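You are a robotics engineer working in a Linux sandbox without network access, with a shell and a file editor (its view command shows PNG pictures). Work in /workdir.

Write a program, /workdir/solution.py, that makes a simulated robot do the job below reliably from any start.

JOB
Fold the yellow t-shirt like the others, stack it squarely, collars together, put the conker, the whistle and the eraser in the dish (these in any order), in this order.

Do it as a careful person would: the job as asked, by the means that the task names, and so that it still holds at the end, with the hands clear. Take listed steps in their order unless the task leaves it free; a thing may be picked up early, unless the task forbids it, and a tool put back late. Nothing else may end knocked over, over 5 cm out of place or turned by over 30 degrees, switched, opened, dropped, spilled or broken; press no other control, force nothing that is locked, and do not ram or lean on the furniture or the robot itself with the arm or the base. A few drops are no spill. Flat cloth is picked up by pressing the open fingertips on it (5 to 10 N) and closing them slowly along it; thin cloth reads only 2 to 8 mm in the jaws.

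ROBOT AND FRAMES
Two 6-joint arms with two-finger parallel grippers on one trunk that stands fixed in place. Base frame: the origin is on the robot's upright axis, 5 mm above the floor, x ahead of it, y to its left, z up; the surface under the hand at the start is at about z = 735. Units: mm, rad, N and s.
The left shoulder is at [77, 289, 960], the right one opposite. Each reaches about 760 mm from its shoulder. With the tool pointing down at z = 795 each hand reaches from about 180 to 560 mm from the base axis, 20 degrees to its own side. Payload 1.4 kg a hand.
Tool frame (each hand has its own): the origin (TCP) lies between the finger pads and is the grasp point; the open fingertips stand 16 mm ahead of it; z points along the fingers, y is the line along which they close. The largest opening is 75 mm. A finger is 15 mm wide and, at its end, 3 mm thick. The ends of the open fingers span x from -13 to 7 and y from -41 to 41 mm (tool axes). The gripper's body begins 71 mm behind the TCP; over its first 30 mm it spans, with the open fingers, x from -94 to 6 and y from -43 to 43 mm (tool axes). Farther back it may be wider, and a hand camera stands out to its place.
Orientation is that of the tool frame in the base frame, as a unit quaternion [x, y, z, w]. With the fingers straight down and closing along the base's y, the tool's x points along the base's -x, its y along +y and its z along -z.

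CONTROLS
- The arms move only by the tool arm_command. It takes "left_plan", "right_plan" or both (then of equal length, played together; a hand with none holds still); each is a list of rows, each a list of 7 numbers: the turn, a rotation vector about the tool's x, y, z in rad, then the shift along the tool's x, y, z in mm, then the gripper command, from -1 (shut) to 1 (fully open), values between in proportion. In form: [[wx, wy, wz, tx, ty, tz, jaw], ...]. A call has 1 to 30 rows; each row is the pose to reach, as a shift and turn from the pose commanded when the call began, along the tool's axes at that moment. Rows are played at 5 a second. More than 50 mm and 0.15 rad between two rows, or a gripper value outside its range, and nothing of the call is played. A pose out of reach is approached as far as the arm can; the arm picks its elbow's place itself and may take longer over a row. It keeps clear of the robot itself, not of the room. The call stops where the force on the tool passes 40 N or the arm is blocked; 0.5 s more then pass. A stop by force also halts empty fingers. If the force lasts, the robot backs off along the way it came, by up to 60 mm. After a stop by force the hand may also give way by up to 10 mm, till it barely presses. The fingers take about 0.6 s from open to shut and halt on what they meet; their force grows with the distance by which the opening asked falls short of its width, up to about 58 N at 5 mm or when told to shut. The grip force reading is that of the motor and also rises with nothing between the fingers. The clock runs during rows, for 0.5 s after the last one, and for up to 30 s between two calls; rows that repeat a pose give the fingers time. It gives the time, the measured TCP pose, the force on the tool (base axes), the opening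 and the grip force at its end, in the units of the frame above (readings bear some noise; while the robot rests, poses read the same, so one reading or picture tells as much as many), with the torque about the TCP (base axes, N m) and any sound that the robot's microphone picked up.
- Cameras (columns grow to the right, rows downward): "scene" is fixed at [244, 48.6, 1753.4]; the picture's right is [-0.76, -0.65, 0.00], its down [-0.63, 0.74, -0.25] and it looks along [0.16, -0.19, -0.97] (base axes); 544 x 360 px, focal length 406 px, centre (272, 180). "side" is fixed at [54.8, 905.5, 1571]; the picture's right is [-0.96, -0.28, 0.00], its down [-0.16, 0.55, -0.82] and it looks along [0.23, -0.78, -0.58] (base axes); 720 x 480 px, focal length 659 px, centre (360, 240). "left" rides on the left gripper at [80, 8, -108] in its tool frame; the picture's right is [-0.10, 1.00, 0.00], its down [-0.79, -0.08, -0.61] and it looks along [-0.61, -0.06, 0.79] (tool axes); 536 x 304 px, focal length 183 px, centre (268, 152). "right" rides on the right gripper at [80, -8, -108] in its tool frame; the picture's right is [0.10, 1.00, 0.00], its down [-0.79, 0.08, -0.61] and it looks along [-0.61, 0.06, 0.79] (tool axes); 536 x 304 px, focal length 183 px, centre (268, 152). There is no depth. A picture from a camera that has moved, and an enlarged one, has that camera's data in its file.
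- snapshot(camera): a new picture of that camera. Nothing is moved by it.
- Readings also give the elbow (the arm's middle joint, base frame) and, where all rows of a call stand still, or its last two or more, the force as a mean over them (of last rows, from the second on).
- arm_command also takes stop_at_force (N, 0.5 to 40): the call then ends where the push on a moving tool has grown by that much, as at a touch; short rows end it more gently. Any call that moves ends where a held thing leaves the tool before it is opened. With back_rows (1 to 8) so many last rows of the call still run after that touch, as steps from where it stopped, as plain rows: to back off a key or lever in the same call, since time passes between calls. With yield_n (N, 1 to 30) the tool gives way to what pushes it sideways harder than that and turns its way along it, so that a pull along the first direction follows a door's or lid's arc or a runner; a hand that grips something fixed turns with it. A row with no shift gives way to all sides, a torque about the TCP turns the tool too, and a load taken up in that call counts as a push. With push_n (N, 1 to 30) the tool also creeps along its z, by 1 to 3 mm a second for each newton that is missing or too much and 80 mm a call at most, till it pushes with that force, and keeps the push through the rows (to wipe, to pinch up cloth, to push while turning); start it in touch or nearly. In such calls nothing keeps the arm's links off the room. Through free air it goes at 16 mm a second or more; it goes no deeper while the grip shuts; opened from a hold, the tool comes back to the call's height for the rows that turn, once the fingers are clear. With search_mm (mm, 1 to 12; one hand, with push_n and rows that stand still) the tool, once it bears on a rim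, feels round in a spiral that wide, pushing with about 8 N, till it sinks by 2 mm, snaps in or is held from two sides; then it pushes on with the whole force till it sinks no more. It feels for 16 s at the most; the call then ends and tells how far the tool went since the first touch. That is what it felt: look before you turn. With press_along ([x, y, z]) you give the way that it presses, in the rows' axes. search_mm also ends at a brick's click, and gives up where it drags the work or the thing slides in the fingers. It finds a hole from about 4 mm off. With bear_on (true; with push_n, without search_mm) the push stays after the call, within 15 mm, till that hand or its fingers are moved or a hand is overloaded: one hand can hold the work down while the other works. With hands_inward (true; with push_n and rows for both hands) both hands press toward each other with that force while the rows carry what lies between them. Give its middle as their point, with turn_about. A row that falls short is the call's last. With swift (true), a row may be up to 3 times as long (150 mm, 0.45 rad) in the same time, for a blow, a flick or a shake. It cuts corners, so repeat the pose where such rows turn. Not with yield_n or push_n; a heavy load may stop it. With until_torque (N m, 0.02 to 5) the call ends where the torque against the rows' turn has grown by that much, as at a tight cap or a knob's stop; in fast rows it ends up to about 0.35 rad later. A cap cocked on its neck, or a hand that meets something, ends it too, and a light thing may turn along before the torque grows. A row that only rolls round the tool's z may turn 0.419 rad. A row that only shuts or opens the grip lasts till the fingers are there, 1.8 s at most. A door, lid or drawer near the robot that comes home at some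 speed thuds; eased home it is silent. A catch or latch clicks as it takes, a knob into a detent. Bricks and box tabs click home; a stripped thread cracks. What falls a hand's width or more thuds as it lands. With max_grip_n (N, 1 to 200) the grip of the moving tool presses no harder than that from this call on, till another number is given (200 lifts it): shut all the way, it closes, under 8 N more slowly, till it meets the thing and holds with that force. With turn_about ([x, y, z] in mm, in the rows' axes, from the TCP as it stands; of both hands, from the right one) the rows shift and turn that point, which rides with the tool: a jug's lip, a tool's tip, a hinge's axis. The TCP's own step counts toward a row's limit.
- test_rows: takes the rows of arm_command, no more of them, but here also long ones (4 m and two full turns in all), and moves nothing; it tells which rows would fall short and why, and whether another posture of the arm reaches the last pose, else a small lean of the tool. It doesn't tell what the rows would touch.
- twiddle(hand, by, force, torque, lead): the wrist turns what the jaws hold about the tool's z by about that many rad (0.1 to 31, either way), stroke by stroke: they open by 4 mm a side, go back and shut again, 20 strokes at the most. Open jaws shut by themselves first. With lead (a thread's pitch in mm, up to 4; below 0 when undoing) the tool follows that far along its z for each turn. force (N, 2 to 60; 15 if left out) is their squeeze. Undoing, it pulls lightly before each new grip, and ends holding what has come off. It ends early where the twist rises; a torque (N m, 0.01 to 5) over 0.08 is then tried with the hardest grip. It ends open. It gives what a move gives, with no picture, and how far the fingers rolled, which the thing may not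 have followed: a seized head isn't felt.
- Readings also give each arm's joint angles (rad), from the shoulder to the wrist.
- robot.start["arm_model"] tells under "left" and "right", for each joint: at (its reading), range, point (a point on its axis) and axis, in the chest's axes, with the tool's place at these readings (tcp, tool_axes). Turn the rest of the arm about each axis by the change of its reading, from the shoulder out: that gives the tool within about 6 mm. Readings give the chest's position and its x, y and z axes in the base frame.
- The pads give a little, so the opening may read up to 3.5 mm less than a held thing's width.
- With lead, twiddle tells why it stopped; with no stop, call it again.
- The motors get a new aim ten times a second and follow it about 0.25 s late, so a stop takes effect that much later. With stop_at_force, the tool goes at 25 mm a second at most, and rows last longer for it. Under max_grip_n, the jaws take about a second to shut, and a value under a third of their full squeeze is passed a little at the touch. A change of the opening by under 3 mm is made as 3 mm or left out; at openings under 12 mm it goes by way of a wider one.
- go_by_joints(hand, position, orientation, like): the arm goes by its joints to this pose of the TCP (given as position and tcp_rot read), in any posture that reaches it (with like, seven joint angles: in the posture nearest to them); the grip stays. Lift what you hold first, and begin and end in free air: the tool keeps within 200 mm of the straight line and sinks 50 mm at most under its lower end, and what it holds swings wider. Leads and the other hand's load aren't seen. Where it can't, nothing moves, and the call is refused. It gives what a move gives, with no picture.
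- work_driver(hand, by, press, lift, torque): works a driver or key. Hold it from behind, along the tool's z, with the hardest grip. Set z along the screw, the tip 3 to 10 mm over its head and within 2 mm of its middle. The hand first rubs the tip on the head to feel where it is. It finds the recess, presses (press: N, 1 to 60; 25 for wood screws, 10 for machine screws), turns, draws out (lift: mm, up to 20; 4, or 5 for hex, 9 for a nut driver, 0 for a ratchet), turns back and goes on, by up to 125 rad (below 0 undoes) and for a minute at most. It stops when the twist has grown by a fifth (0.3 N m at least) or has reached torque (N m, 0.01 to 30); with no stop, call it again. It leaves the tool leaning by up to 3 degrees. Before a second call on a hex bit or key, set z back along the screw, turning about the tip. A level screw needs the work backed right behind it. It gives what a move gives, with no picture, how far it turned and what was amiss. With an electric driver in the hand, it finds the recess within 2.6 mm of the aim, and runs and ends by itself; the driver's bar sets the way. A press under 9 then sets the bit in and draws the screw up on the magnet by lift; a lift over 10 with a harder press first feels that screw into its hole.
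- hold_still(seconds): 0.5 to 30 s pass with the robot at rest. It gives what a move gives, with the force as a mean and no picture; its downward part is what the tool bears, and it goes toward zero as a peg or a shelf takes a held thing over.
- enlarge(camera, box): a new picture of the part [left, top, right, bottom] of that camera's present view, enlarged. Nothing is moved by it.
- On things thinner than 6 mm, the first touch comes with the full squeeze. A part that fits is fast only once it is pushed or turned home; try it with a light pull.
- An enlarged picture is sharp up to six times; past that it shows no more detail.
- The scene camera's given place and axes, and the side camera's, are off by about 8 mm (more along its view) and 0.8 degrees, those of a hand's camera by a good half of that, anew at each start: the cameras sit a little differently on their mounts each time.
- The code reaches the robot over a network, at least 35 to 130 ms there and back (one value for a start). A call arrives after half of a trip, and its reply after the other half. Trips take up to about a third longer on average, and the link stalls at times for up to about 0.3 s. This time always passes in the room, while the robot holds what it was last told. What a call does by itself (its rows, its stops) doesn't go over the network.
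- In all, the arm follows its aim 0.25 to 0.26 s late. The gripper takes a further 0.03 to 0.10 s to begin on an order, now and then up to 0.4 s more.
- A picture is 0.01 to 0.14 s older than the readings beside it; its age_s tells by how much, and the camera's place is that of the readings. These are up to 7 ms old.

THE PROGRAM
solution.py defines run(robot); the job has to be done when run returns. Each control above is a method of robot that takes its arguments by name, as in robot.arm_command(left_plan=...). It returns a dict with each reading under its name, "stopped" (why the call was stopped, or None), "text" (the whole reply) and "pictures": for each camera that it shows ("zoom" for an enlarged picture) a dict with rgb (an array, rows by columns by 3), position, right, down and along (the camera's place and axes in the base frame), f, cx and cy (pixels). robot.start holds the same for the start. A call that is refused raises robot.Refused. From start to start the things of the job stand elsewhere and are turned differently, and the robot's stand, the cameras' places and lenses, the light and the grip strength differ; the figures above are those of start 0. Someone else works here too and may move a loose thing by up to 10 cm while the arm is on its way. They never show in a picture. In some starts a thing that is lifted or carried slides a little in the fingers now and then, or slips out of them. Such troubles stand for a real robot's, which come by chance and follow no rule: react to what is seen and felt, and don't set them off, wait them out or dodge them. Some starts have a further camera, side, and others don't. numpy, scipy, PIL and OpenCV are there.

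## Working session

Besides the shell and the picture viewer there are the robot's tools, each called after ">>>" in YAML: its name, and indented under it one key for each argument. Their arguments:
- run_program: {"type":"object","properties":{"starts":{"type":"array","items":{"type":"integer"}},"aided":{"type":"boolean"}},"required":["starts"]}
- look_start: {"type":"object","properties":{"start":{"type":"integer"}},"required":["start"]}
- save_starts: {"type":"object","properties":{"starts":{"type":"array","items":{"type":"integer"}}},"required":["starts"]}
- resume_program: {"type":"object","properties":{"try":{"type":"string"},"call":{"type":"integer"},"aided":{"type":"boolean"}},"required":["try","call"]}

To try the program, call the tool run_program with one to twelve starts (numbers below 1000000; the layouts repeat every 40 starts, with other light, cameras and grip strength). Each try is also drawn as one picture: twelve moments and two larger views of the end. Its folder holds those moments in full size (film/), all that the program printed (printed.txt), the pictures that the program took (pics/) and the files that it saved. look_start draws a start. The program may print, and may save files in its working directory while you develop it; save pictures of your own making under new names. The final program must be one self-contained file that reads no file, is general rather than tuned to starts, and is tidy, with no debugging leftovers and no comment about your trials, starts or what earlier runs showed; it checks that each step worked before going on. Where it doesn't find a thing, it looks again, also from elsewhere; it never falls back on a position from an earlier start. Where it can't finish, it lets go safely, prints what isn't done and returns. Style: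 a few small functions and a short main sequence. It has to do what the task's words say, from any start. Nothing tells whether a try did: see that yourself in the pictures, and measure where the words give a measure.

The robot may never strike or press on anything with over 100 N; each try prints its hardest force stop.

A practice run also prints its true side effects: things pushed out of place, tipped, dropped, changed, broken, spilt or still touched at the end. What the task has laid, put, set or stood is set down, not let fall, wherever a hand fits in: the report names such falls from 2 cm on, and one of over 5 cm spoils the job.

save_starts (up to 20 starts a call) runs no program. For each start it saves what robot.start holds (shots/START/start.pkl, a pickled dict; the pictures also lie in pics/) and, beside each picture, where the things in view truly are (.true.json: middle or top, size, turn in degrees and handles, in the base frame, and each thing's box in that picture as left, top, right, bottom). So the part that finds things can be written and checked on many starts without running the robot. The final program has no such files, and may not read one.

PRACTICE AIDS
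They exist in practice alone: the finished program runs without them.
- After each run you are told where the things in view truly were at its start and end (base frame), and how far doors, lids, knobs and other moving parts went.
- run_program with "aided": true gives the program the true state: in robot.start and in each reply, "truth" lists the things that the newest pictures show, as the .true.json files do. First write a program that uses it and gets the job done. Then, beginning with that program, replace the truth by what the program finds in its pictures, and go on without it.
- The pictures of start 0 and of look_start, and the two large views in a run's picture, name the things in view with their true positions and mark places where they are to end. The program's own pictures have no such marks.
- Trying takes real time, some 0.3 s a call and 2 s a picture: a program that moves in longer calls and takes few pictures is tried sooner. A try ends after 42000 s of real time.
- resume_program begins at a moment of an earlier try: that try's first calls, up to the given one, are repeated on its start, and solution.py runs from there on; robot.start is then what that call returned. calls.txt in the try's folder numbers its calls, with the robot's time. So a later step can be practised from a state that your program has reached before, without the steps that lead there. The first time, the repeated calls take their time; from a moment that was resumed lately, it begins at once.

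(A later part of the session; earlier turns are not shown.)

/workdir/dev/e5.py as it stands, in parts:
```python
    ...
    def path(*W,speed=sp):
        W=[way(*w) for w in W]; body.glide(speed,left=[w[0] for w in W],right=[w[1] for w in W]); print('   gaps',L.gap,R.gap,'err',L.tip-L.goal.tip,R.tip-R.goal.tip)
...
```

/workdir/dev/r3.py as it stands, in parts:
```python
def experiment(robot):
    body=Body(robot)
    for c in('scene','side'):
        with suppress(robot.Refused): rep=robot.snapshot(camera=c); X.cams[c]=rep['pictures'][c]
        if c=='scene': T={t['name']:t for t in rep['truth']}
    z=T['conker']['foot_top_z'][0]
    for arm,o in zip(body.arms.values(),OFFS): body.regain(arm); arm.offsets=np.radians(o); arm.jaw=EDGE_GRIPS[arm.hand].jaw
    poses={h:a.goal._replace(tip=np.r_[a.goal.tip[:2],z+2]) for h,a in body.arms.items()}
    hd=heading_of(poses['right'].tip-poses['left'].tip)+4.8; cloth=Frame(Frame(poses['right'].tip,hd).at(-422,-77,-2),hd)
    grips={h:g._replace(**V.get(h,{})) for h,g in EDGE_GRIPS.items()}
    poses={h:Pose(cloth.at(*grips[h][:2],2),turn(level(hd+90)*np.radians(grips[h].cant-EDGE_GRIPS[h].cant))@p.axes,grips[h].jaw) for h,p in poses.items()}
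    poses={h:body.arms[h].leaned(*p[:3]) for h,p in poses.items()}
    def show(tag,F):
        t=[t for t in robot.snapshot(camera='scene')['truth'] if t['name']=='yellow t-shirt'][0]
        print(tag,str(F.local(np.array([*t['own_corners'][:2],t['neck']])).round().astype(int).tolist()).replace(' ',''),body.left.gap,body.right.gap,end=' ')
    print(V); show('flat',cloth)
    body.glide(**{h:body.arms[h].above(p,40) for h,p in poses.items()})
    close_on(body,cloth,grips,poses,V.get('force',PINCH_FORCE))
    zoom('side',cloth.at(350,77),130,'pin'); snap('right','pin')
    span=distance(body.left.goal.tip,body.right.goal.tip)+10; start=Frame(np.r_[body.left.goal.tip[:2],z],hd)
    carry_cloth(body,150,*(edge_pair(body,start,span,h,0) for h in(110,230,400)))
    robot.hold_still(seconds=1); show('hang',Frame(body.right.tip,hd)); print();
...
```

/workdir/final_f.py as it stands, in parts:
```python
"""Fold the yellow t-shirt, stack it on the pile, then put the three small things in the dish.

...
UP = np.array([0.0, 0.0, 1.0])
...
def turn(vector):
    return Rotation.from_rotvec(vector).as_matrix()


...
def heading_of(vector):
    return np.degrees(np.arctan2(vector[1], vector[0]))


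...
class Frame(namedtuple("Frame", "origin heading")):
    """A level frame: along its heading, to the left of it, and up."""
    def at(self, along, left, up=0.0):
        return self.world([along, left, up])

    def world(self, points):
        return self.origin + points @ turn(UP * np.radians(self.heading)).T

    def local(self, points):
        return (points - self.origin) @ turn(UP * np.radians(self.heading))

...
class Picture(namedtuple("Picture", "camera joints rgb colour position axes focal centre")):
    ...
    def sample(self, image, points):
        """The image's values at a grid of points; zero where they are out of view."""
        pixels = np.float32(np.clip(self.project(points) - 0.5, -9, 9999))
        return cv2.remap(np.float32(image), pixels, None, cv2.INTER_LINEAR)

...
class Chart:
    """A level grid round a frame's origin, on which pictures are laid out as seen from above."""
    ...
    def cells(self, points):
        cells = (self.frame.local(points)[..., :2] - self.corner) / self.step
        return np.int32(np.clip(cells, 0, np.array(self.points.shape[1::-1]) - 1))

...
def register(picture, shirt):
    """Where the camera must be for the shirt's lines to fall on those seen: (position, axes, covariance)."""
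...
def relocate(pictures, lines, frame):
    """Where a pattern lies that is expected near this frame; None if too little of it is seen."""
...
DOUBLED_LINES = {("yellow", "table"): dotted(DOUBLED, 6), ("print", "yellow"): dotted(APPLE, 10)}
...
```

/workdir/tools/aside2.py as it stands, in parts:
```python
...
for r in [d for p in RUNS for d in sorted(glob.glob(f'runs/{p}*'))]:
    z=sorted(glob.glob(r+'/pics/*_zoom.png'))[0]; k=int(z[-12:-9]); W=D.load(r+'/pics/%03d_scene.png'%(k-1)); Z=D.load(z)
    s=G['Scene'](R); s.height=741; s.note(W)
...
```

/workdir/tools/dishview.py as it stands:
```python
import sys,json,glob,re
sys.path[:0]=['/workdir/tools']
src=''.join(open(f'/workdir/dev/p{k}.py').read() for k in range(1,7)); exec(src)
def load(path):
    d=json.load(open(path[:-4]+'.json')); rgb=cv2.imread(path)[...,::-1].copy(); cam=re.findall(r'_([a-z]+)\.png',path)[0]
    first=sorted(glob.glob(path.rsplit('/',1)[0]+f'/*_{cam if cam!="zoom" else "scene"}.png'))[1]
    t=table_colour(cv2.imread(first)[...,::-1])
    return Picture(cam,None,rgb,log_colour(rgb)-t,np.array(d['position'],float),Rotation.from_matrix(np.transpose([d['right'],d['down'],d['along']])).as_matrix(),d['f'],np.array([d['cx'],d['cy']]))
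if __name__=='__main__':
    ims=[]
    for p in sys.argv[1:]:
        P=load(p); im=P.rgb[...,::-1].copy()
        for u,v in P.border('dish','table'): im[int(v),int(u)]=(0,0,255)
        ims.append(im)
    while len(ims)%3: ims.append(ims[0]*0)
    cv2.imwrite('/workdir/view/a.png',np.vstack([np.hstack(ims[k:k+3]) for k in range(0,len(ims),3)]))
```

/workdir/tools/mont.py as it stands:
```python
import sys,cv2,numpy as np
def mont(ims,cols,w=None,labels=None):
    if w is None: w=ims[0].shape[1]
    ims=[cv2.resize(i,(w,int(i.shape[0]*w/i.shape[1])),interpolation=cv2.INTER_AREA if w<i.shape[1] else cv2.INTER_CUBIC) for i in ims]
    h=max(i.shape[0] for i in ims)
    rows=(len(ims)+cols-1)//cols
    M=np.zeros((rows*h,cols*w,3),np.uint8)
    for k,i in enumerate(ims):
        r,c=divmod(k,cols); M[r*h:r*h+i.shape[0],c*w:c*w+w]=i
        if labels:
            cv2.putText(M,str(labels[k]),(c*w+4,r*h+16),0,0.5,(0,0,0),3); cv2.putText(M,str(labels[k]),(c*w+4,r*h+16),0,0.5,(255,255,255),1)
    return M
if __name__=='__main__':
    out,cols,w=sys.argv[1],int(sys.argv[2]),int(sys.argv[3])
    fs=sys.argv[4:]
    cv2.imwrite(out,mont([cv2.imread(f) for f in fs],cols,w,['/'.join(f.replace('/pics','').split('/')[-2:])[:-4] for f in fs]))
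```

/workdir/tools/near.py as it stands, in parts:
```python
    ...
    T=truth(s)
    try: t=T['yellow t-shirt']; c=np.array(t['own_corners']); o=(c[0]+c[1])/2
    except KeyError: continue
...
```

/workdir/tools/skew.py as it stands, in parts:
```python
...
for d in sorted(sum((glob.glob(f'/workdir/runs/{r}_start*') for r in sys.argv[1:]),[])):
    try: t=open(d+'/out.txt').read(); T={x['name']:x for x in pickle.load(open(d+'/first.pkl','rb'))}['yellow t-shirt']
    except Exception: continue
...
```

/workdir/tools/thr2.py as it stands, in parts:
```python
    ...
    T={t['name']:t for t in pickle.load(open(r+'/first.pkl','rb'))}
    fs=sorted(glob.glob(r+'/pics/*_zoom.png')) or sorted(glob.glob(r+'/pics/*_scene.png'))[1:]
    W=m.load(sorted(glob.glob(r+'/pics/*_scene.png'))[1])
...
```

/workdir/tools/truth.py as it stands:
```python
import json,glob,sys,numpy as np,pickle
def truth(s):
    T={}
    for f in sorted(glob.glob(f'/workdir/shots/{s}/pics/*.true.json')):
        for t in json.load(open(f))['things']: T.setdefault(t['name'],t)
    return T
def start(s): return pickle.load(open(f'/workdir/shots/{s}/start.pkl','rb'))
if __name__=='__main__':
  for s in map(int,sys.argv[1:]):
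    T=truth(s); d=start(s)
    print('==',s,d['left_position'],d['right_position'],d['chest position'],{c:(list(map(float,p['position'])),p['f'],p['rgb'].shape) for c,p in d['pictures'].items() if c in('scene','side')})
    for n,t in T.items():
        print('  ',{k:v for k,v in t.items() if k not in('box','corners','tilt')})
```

View /workdir/view/b.png

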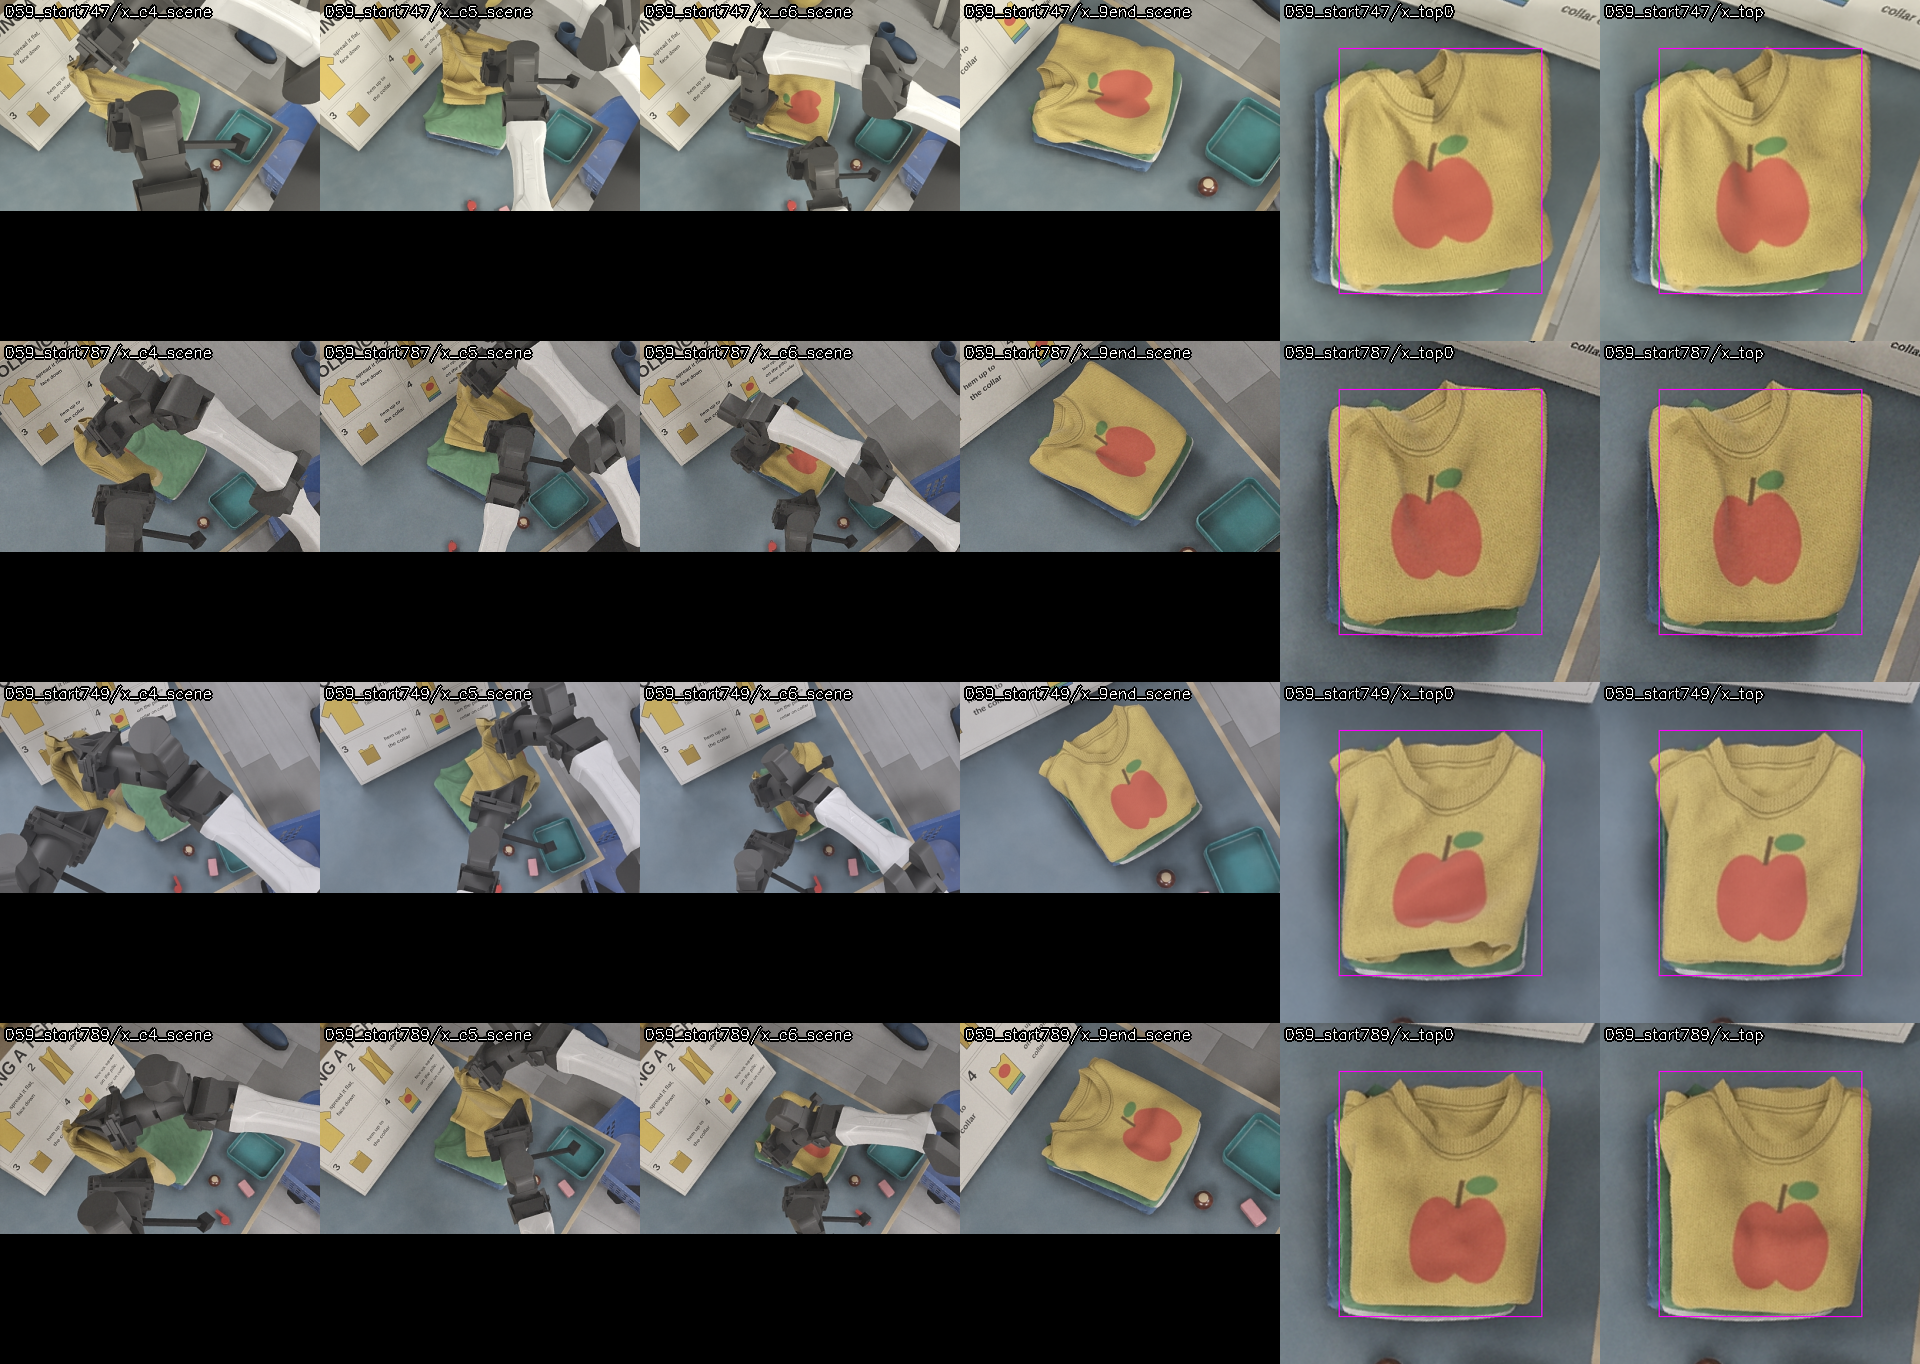

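```bash
cd /workdir && ls runs/059_start749 runs/059_start789 | grep x_ | tr '\n' ' '; grep -E "half|c3|AT 3" runs/059_start7*/out.txt | cut -c10-220; python3 tools/mont.py view/b.png 4 480 $(for s in 747 787; do for t in 3half_scene p4_right 6b_side 7over_side; do echo runs/059_start$s/x_$t.png; done; done; for s in 749 789; do ls runs/059_start$s/x_3half_scene.png; ls runs/059_start$s/x_p*_right.png;  ls runs/059_start$s/x_6b_*.png;  ls runs/059_start$s/x_7over*.png; done)
```

```text
x_3half_scene.png x_6b_side.png x_6hang_side.png x_7over_side.png x_8rel_side.png x_9end_scene.png x_9end_side.png x_c3_scene.png x_c4_scene.png x_c5_scene.png x_c6_scene.png x_g1_right.png x_g2_right.png x_p5_left.png x_p6_right.png x_top.png x_top0.png x_3half_scene.png x_6b_side.png x_6hang_side.png x_7over_side.png x_8rel_side.png x_9end_scene.png x_9end_side.png x_c3_scene.png x_c4_scene.png x_c5_scene.png x_c6_scene.png x_g1_right.png x_g2_right.png x_p5_left.png x_p6_right.png x_top.png x_top0.png start747/out.txt:SEEN half s 1.7 [334.  89.] 2
start747/out.txt:SHIRT half corners [[427, 149, 0], [403, -174, 0], [356, -192, -52], [321, 169, -1]] neck [434.  16.   1.] top 31 open 0.51 size None
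start747/out.txt:SEEN half l 2.3 [332.  86.] -2
start747/out.txt:  AT 3 l [-81. 155. 409.] off [ 5.  1. -3.] z [ 5. -7. -4.] y [ 0.  5. -9.]
start747/out.txt:  AT 3 r [ 71. 131. 400.] off [-3.  0. -2.] z [ 6.  5. -6.] y [-8.  2. -6.]
start747/out.txt:SHIRT c3 corners [[96, 124, 363], [105, 113, 186], [76, 91, 123], [11, 165, 271]] neck [ 91. 121. 386.] top 426 open 0.13 size None
start749/out.txt:SEEN half s 1.9 [337.  90.] -1
start749/out.txt:SHIRT half corners [[437, 145, -1], [438, -156, -26], [357, -150, -106], [319, 158, -2]] neck [438.   1.   4.] top 22 open 0.48 size None
start749/out.txt:SEEN half l 2.4 [336.  83.] 0
start749/out.txt:  AT 3 l [-75. 159. 406.] off [11.  5. -6.] z [ 6. -7. -4.] y [-0.  5. -9.]
start749/out.txt:  AT 3 r [ 68. 139. 399.] off [-6.  8. -3.] z [ 7.  7. -2.] y [-5.  3. -8.]
start749/out.txt:SHIRT c3 corners [[97, 167, 403], [94, 104, 181], [7, 112, 99], [16, 167, 284]] neck [ 61.  90. 352.] top 428 open 0.12 size None
start787/out.txt:SEEN half s 1.7 [332.  83.] 1
start787/out.txt:SHIRT half corners [[421, 151, 1], [402, -171, 2], [383, -172, 2], [329, 184, 1]] neck [438.  21.   2.] top 50 open 0.51 size None
start787/out.txt:SEEN half l 2.7 [332.  90.] 1
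start787/out.txt:  AT 3 l [-83. 157. 407.] off [ 3.  3. -5.] z [ 5. -7. -4.] y [-0.  5. -9.]
start787/out.txt:  AT 3 r [ 70. 131. 397.] off [-4.  0. -5.] z [ 6.  5. -6.] y [-8.  2. -6.]
start787/out.txt:SHIRT c3 corners [[100, 137, 381], [99, 126, 184], [77, 103, 125], [15, 161, 267]] neck [ 90. 122. 387.] top 423 open 0.13 size None
start789/out.txt:SEEN half s 2.0 [336.  84.] -1
start789/out.txt:SHIRT half corners [[437, 138, -1], [411, -138, -27], [369, -128, 1], [333, 163, -2]] neck [436.  -0.   5.] top 24 open 0.49 size None
start789/out.txt:SEEN half l 2.4 [334.  86.] 0
start789/out.txt:  AT 3 l [-79. 159. 415.] off [7. 5. 3.] z [ 6. -7. -4.] y [ 0.  5. -9.]
start789/out.txt:  AT 3 r [ 70. 138. 400.] off [-4.  7. -2.] z [ 8.  6. -2.] y [-5.  3. -8.]
start789/out.txt:SHIRT c3 corners [[79, 148, 392], [80, 117, 180], [-10, 113, 99], [12, 173, 288]] neck [ 51.  87. 345.] top 422 open 0.13 size None
```

View /workdir/view/b.png

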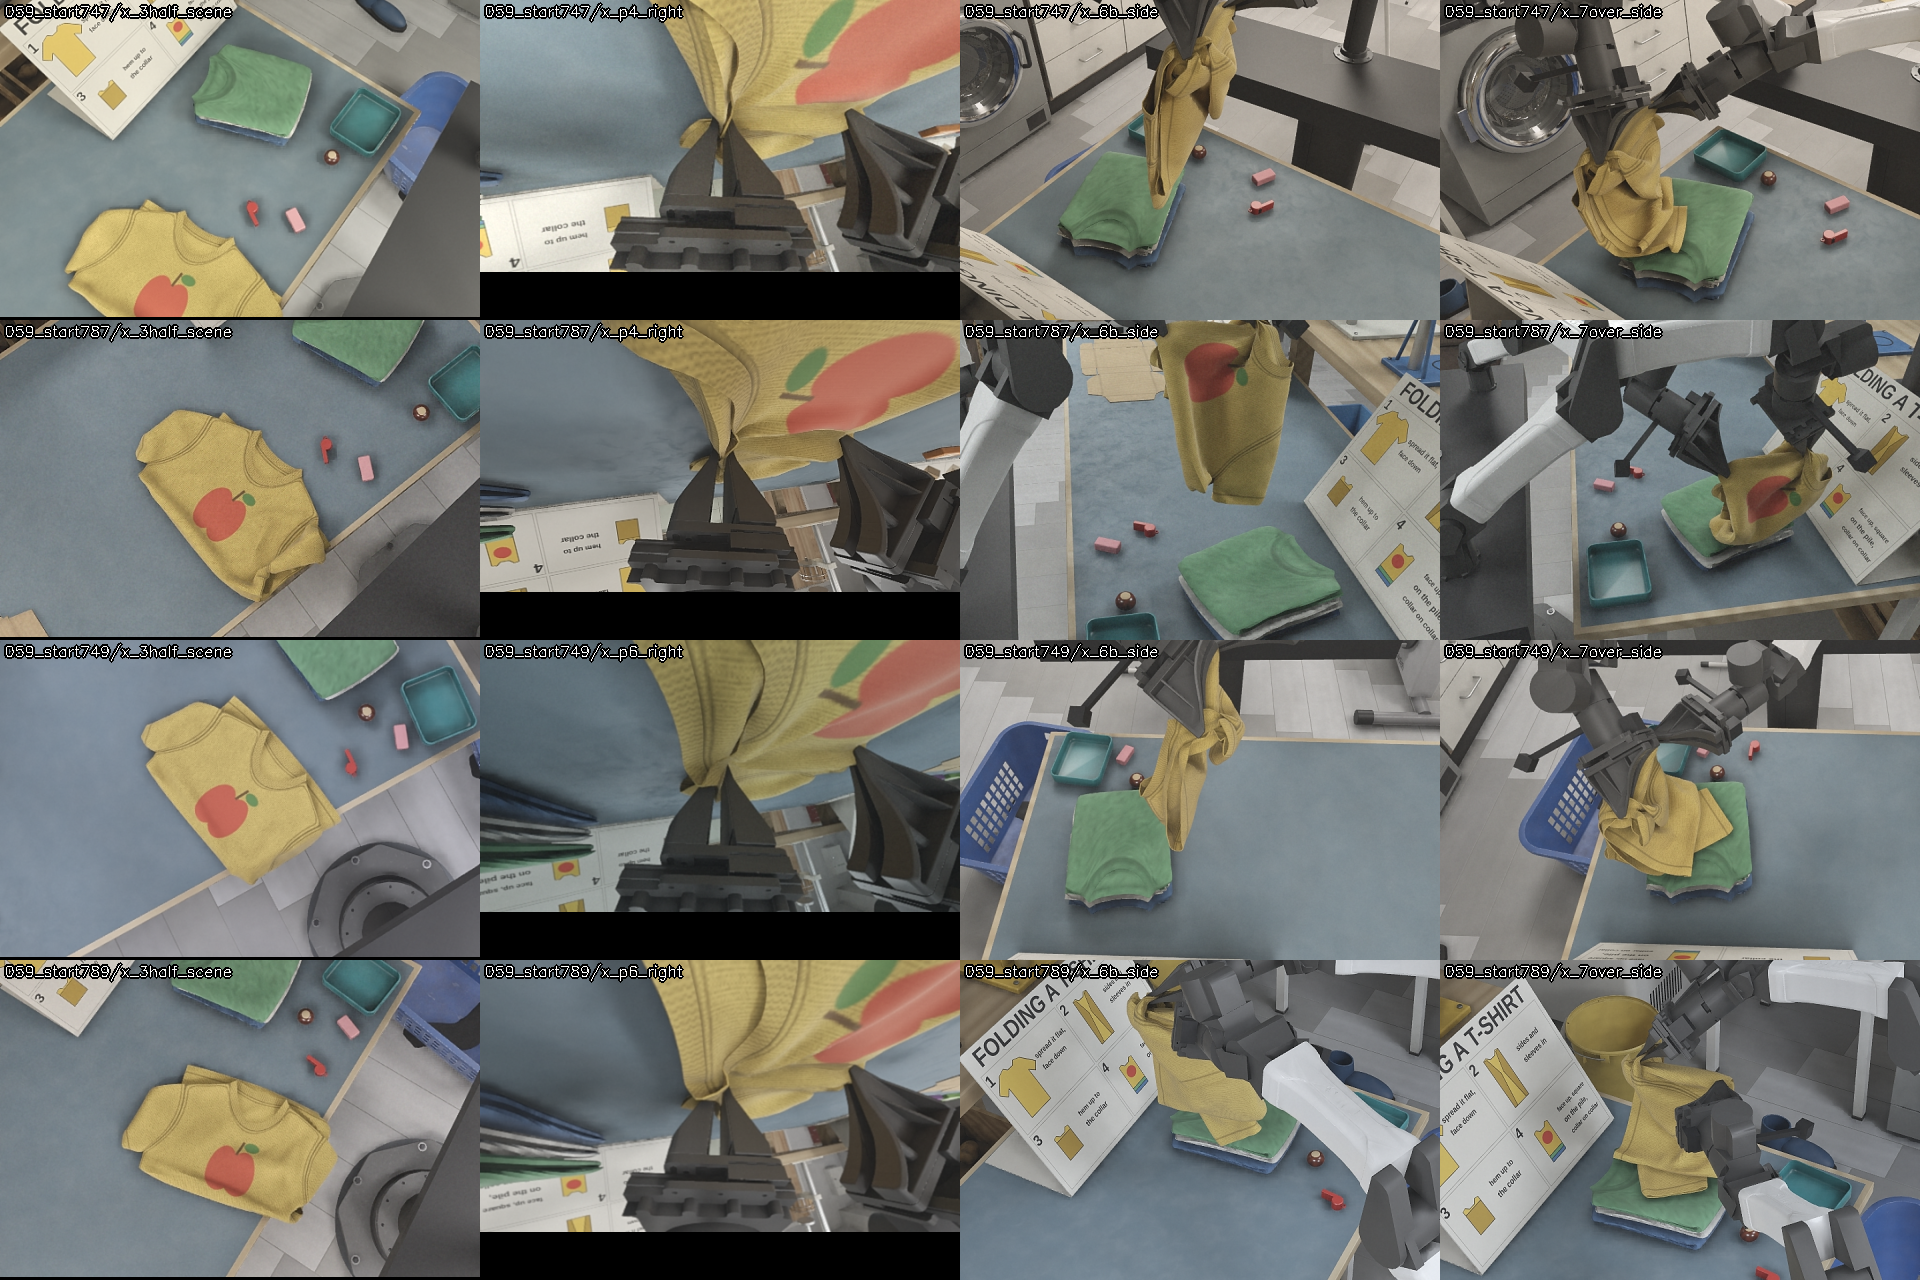

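```bash
cd /workdir && grep -H CAL runs/059_start7*/out.txt | cut -c10-220; for f in runs/0[3-5]*/out.txt; do c=$(grep CAL $f | sed -E 's/CAL (\[[^]]*\]) ([-0-9.]*).*/\1 \2/'); h=$(grep "SHIRT half" $f | sed -E 's/.*neck (\[[^]]*\]).*/\1/'); e=$(grep "SHIRT end" $f | sed -E 's/.*neck (\[[^]]*\]).*/\1/'); w=$(grep FINAL $f | tail -1| sed -E 's/.*(\[[^]]*\])$/\1/'); [ -n "$c" -a -n "$e" ] && echo "${f:5:12} cal $c half $h end $e $w" | sed -E 's/ +/ /g'; done
```

```text
start747/out.txt:CAL [-6.8 -1.1  1.8] -1.1 [ 0.4 -0.1  0.2  1.2 -0.8 -2.1] [-0.8  2.8 -2.9  7.   1.6 -2.7]
start749/out.txt:CAL [ 3.6 -0.3  3.3] -0.1 [ 0.2 -1.9  3.3 -4.   0.6  0.2] [-0.2 -0.9  0.9 -1.   0.2  0.7]
start787/out.txt:CAL [-6.8 -1.7  0.1] -0.9 [ 0.3  0.1 -0.   1.4 -0.7 -1.9] [-0.9  2.6 -2.3  6.5  1.5 -2.9]
start789/out.txt:CAL [4.1 0.5 3. ] -0.2 [ 0.1 -2.   3.5 -4.4  0.7  0.4] [-0.1 -0.9  1.  -1.2  0.2  0.6]
031_start107 cal [-8.4 0.5 4.4] -0.6 half [436. 16. -2.] end [105. 27. 60.] [225. 200.]
031_start108 cal [ 0.6 -0.5 0.5] -0.6 half [435. 5. 7.] end [105. -7. 69.] [219. 185.]
031_start20/ cal [-6.4 1.5 -1.4] 0.9 half [438. -1. 8.] end [ 93. -15. 75.] [218. 186.]
031_start21/ cal [3.4 2. 3.8] 0.4 half [436. -6. 2.] end [99. -5. 65.] [221. 196.]
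031_start25/ cal [-3.3 3.9 2.6] 0.3 half [441. 3. 2.] end [105. -5. 66.] [222. 186.]
031_start27/ cal [-5.8 -3.4 2. ] -1.3 half [433. 17. -0.] end [115. 36. 62.] [220. 206.]
031_start28/ cal [ 0.6 -0.2 1.1] -0.7 half [426. 9. 5.] end [92. 6. 69.] [224. 200.]
031_start60/ cal [-5.3 2.2 -1.5] 0.9 half [443. 2. 8.] end [100. -7. 70.] [224. 188.]
031_start61/ cal [3. 3. 0.6] 0.6 half [438. -3. 6.] end [91. -4. 73.] [219. 191.]
031_start65/ cal [-1.2 4. 0.9] 0.2 half [441. 4. 6.] end [100. -8. 74.] [219. 194.]
031_start67/ cal [-7.3 -1.5 0.9] -0.9 half [440. 18. 1.] end [108. 37. 63.] [228. 197.]
031_start68/ cal [-0.1 -0.4 0.1] -0.6 half [430. 3. 6.] end [106. -1. 79.] [221. 198.]
046_start126 cal [-12.2 1.6 5.5] 0.7 half [442. 10. 2.] end [113. -7. 71.] [230. 193.]
046_start136 cal [ 3. 1.4 -0.1] 0.0 half [439. -3. 6.] end [96. -7. 65.] [220. 184.]
046_start20/ cal [-6.2 2. -1.7] 0.9 half [445. 1. 7.] end [103. -4. 69.] [218. 204.]
046_start21/ cal [3.3 2. 3.4] 0.4 half [436. -4. 4.] end [ 96. -13. 76.] [220. 191.]
046_start25/ cal [-2.9 4. 2. ] 0.3 half [443. 4. 5.] end [103. -10. 68.] [225. 191.]
046_start27/ cal [-6.3 -3.5 2.4] -1.2 half [435. 15. -0.] end [122. 26. 62.] [221. 204.]
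046_start28/ cal [-0. -0.4 1.2] -0.6 half [435. 17. 6.] end [105. 12. 72.] [225. 216.]
046_start30/ cal [-6.2 4.2 -2.1] 0.5 half [439. 4. 9.] end [ 89. -11. 73.] [220. 189.]
046_start32/ cal [-8.4 4.2 2.7] 1.2 half [438. 4. 4.] end [ 95. -15. 76.] [220. 198.]
046_start34/ cal [-5.8 0.2 0.5] -0.8 half [432. 6. 4.] end [114. 14. 63.] [230. 198.]
046_start37/ cal [-8.1 6.4 -1.3] 0.5 half [440. 7. 8.] end [ 95. -17. 88.] [216. 195.]
046_start607 cal [-2.9 -0.5 -1.7] -0.4 half [435. 8. 9.] end [106. 4. 75.] [223. 196.]
048_start706 cal [-4.5 6. -1.2] 0.1 half [442. 12. 8.] end [93. -2. 71.] [218. 198.]
048_start709 cal [4.9 1.1 2.3] -0.1 half [439. -0. 9.] end [ 56. -15. 92.] [217. 193.]
049_start28/ cal [ 0.7 -0.4 -0.3] -0.7 half [437. 19. 11.] end [105. 15. 67.] [222. 205.]
049_start29/ cal [5.5 0.2 1.7] -0.3 half [436. -3. 16.] end [ 89. -15. 85.] [224. 205.]
049_start704 cal [0.9 1.6 0.8] 0.2 half [435. -5. 7.] end [95. 3. 69.] [222. 195.]
049_start709 cal [5.1 0.4 1.6] -0.1 half [428. 6. 5.] end [ 76. -16. 81.] [223. 200.]
049_start748 cal [ 1.3 -1.3 0.2] -0.7 half [435. 7. 9.] end [101. 5. 73.] [221. 197.]
049_start749 cal [3.7 0.1 3.2] -0.1 half [439. 2. 7.] end [ 90. -19. 74.] [215. 195.]
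059_start747 cal [-6.8 -1.1 1.8] -1.1 half [434. 16. 1.] end [105. 36. 66.] [225. 211.]
059_start749 cal [ 3.6 -0.3 3.3] -0.1 half [438. 1. 4.] end [92. -5. 82.] [217. 199.]
059_start787 cal [-6.8 -1.7 0.1] -0.9 half [438. 21. 2.] end [114. 35. 64.] [227. 206.]
059_start789 cal [4.1 0.5 3. ] -0.2 half [436. -0. 5.] end [ 90. -14. 73.] [221. 198.]
```

```bash
cd /workdir && cat > tools/neck.py <<'E'
import sys,glob,pickle; DIRS=sys.argv[1:]; sys.argv=['x']; sys.path.insert(0,'/workdir/tools')
from dishview import *
tiles=[]
for r in DIRS:
    T={t['name']:t for t in pickle.load(open(r+'/first.pkl','rb'))}; t=T['yellow t-shirt']; c=np.array(t['own_corners']); o=(c[0]+c[1])/2; o[2]=h=T['conker']['foot_top_z'][0]
    S=Frame(o,heading_of(np.array(t['neck'])-o)); W=load(sorted(glob.glob(r+'/pics/*_scene.png'))[1])
    pos,ax,_=register(W,S); pos=S.world(pos); ax=turn(UP*np.radians(S.heading))@ax
    X3=cv2.imread(r+'/x_3half_scene.png'); P=load(next(f for f in sorted(glob.glob(r+'/pics/*_zoom.png')) if np.array_equal(cv2.imread(f),X3)))._replace(position=pos,axes=ax)
    t=[t for t in pickle.load(open(r+'/half.pkl','rb')) if t['name']=='yellow t-shirt'][0]; N=np.array(t['neck']); C=np.array(t['own_corners'])
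    F=Frame(Frame(np.r_[N[:2],h],-88).at(-436,0),-88); F=relocate([P],DOUBLED_LINES,F) or F
    ch=Chart(Frame(F.at(350,0,6),F.heading),140,230,1.0)
    im=np.uint8(P.sample(P.rgb,ch.points)).astype(float); im=np.uint8(np.clip((im-np.median(im[150:300,80:160],axis=(0,1)).mean())*1.8+140,0,255))[...,::-1].copy()
    for L in DOUBLED_LINES.values():
        for c,rw in ch.cells(F.world(L[::3])): im[rw,c]=(255,0,255)
    for q in ch.cells(np.vstack([N,C])): cv2.circle(im,q.tolist(),3,(255,255,255),-1)
    im=im.transpose(1,0,2)[::-1,::-1].copy(); cv2.putText(im,r[5:],(3,20),0,.6,(255,255,255),2); tiles.append(im)
    print(r[5:],'neck',F.local(N).round(),'hem',F.local(C[:2])[:,:2].round().tolist(),'grip',F.at(422,77)[:2].round(),round(F.heading))
while len(tiles)%4: tiles.append(tiles[0]*0)
cv2.imwrite('view/a.png',np.vstack([np.hstack(tiles[k:k+4]) for k in range(0,len(tiles),4)]))
E
python3 tools/neck.py runs/059_start747 runs/059_start787 runs/046_start27 runs/031_start67 runs/049_start28 runs/046_start28 runs/031_start68 runs/046_start34 runs/059_start749 runs/046_start25 runs/046_start126 runs/048_start706
```

```text
059_start747 neck [437.   3.   3.] hem [[435.0, 136.0], [398.0, -186.0]] grip [529.  87.] -86
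059_start787 neck [440.   8.   2.] hem [[426.0, 139.0], [397.0, -182.0]] grip [521.  87.] -88
046_start27 neck [440.   4.   2.] hem [[436.0, 134.0], [401.0, -164.0]] grip [526.  92.] -86
031_start67 neck [443.   8.   2.] hem [[432.0, 142.0], [393.0, -181.0]] grip [516.  87.] -89
049_start28 neck [438.  18.  11.] hem [[431.0, 161.0], [451.0, -136.0]] grip [502.  80.] -91
046_start28 neck [435.  14.   7.] hem [[445.0, 161.0], [450.0, -135.0]] grip [503.  81.] -90
031_start68 neck [431.  -0.   6.] hem [[439.0, 157.0], [434.0, -165.0]] grip [537.  51.] -90
046_start34 neck [435.  -1.   5.] hem [[419.0, 155.0], [416.0, -170.0]] grip [492. 103.] -93
059_start749 neck [439.   4.   7.] hem [[438.0, 148.0], [440.0, -153.0]] grip [571.  19.] -81
046_start25 neck [437.   1.   7.] hem [[429.0, 155.0], [417.0, -168.0]] grip [510.  79.] -91
046_start126 neck [439.   1.   8.] hem [[435.0, 159.0], [433.0, -164.0]] grip [503. 134.] -91
048_start706 neck [436.   8.   7.] hem [[436.0, 162.0], [445.0, -137.0]] grip [503.  74.] -92
```

View /workdir/view/a.png

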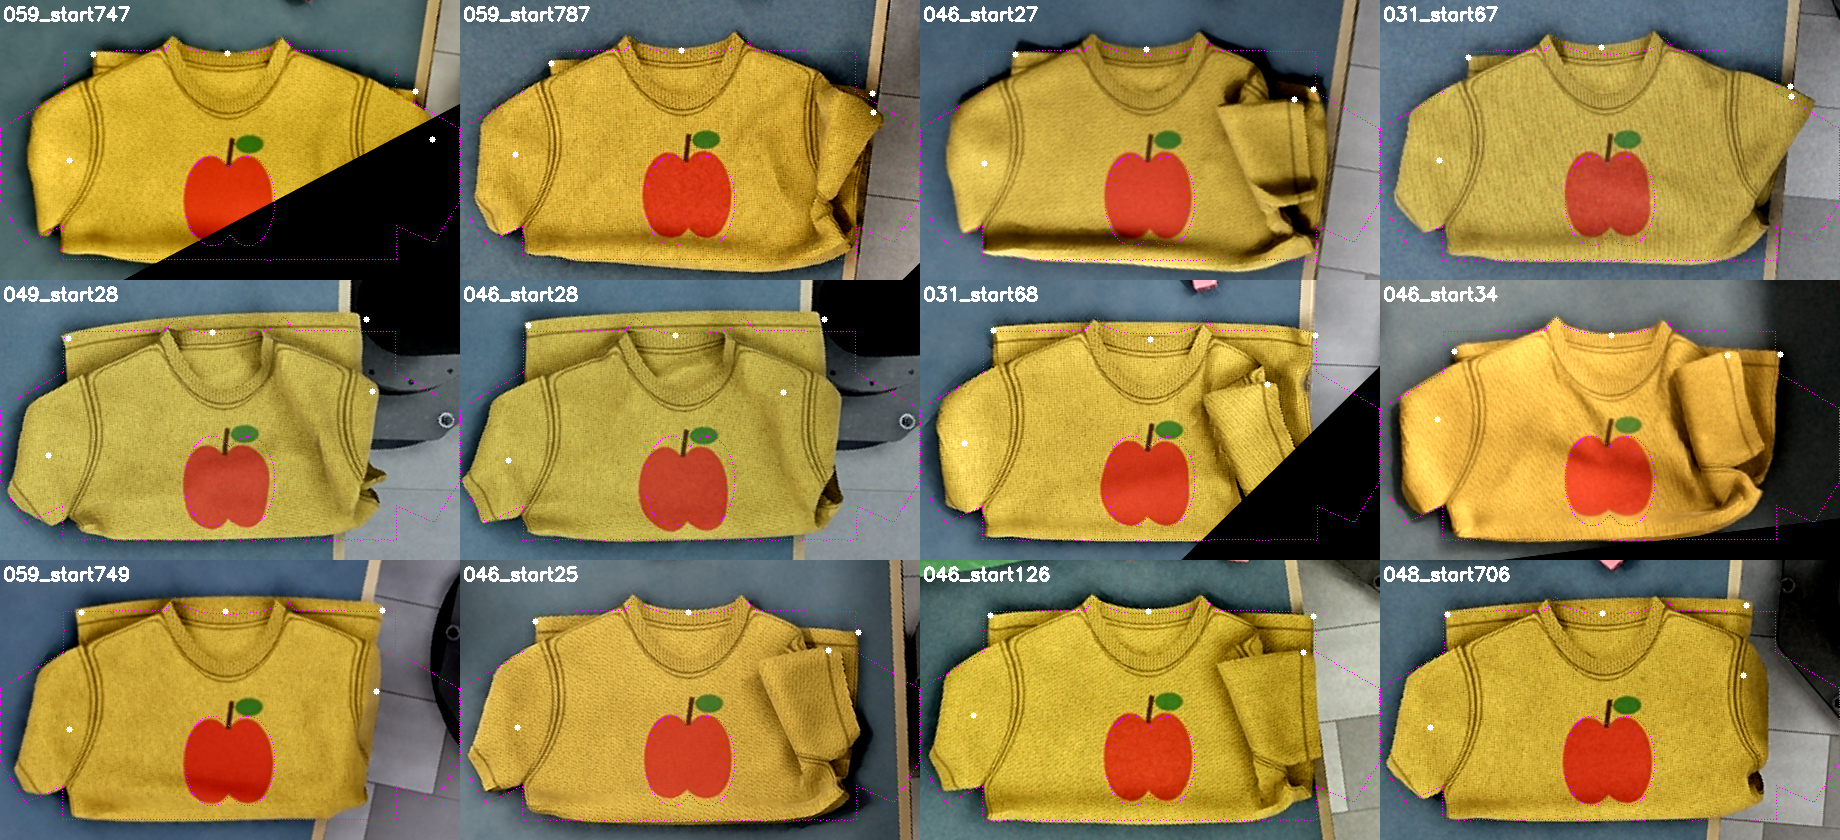

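```bash
cd /workdir && cat tools/recal.py; cat runs/059_start747/pics/0*_right.json | head -30 | tr -d ' \n' | cut -c1-500; echo; ls runs/059_start747/pics/*.png | sed 's/.*\///; s/.png//' | tr '\n' ' '
```

```text
"""redo a run's calibration offline; gives eyes.corrected pictures"""
import sys,glob; sys.path.insert(0,'/workdir/tools'); _a=sys.argv; sys.argv=['x']
from dishview import *
sys.argv=_a
from truth import start
class R: start=start(0)
def joints_of(P):
    h=P.camera; S=R.start; c=S['pictures'][h]; R0=Rotation.from_quat(S[h+'_tcp_rot']).as_matrix()
    A=R0.T@Rotation.from_matrix(np.transpose([c['right'],c['down'],c['along']])).as_matrix(); p=R0.T@(np.array(c['position'])-S[h+'_position'])
    T=P.axes@A.T; return inverse(h,P.position-T@p+T@TIP,T)
def ld(f):
    P=load(f); return P._replace(joints=joints_of(P)) if P.camera in HANDS else P._replace(camera='scene')
def recal(r):
    fs=[f for f in sorted(glob.glob(r+'/pics/*.png')) if '000_' not in f]; s=Scene(R); W=ld(fs[0]); shirt=spot_shirt([W]); views=[(W,*register(W,shirt))]
    for k,f in enumerate(fs[1:13]):
        P=ld(f); views.append((P,*register(P,shirt)))
        if k%3==2: shirt=adjust(s.eyes,shirt,views)
    s.height=shirt.origin[2]; return s,lambda n:s.eyes.corrected(ld(glob.glob(r+'/pics/%03d_*.png'%n)[0]))
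{"position":[262.8,-204.3,1062.4],"right":[-0.097,0.9951,0.0158],"down":[0.7829,0.0665,0.6186],"along":[0.6146,0.0724,-0.7855],"f":183.0,"cx":268.0,"cy":152.0,"age_s":0.088}{"position":[299.8,-123.2,1031.1],"right":[-0.7703,0.6367,-0.0348],"down":[0.3153,0.4278,0.8471],"along":[0.5543,0.6415,-0.5303],"f":183.0,"cx":268.0,"cy":152.0,"age_s":0.084}{"position":[337.6,-133.3,985.6],"right":[-0.096,0.9954,0.0024],"down":[0.7875,0.0745,0.6118],"along":[0.6088,0.0606,-0.791],"f":183.0,"cx":268.0,"cy":1

000_left 000_right 000_scene 000_side 004_scene 008_left 010_left 012_left 015_left 017_left 020_left 027_right 029_right 032_right 034_right 036_right 039_right 043_scene 044_side 045_scene 046_scene 047_zoom 048_scene 052_left 053_right 067_scene 068_zoom 069_zoom 070_scene 071_scene 072_zoom 076_left 077_right 082_left 083_right 087_zoom 088_zoom 090_zoom 091_zoom 094_zoom 095_zoom 097_zoom 105_zoom 106_scene 107_zoom 115_zoom 116_zoom 117_scene 118_zoom 
```

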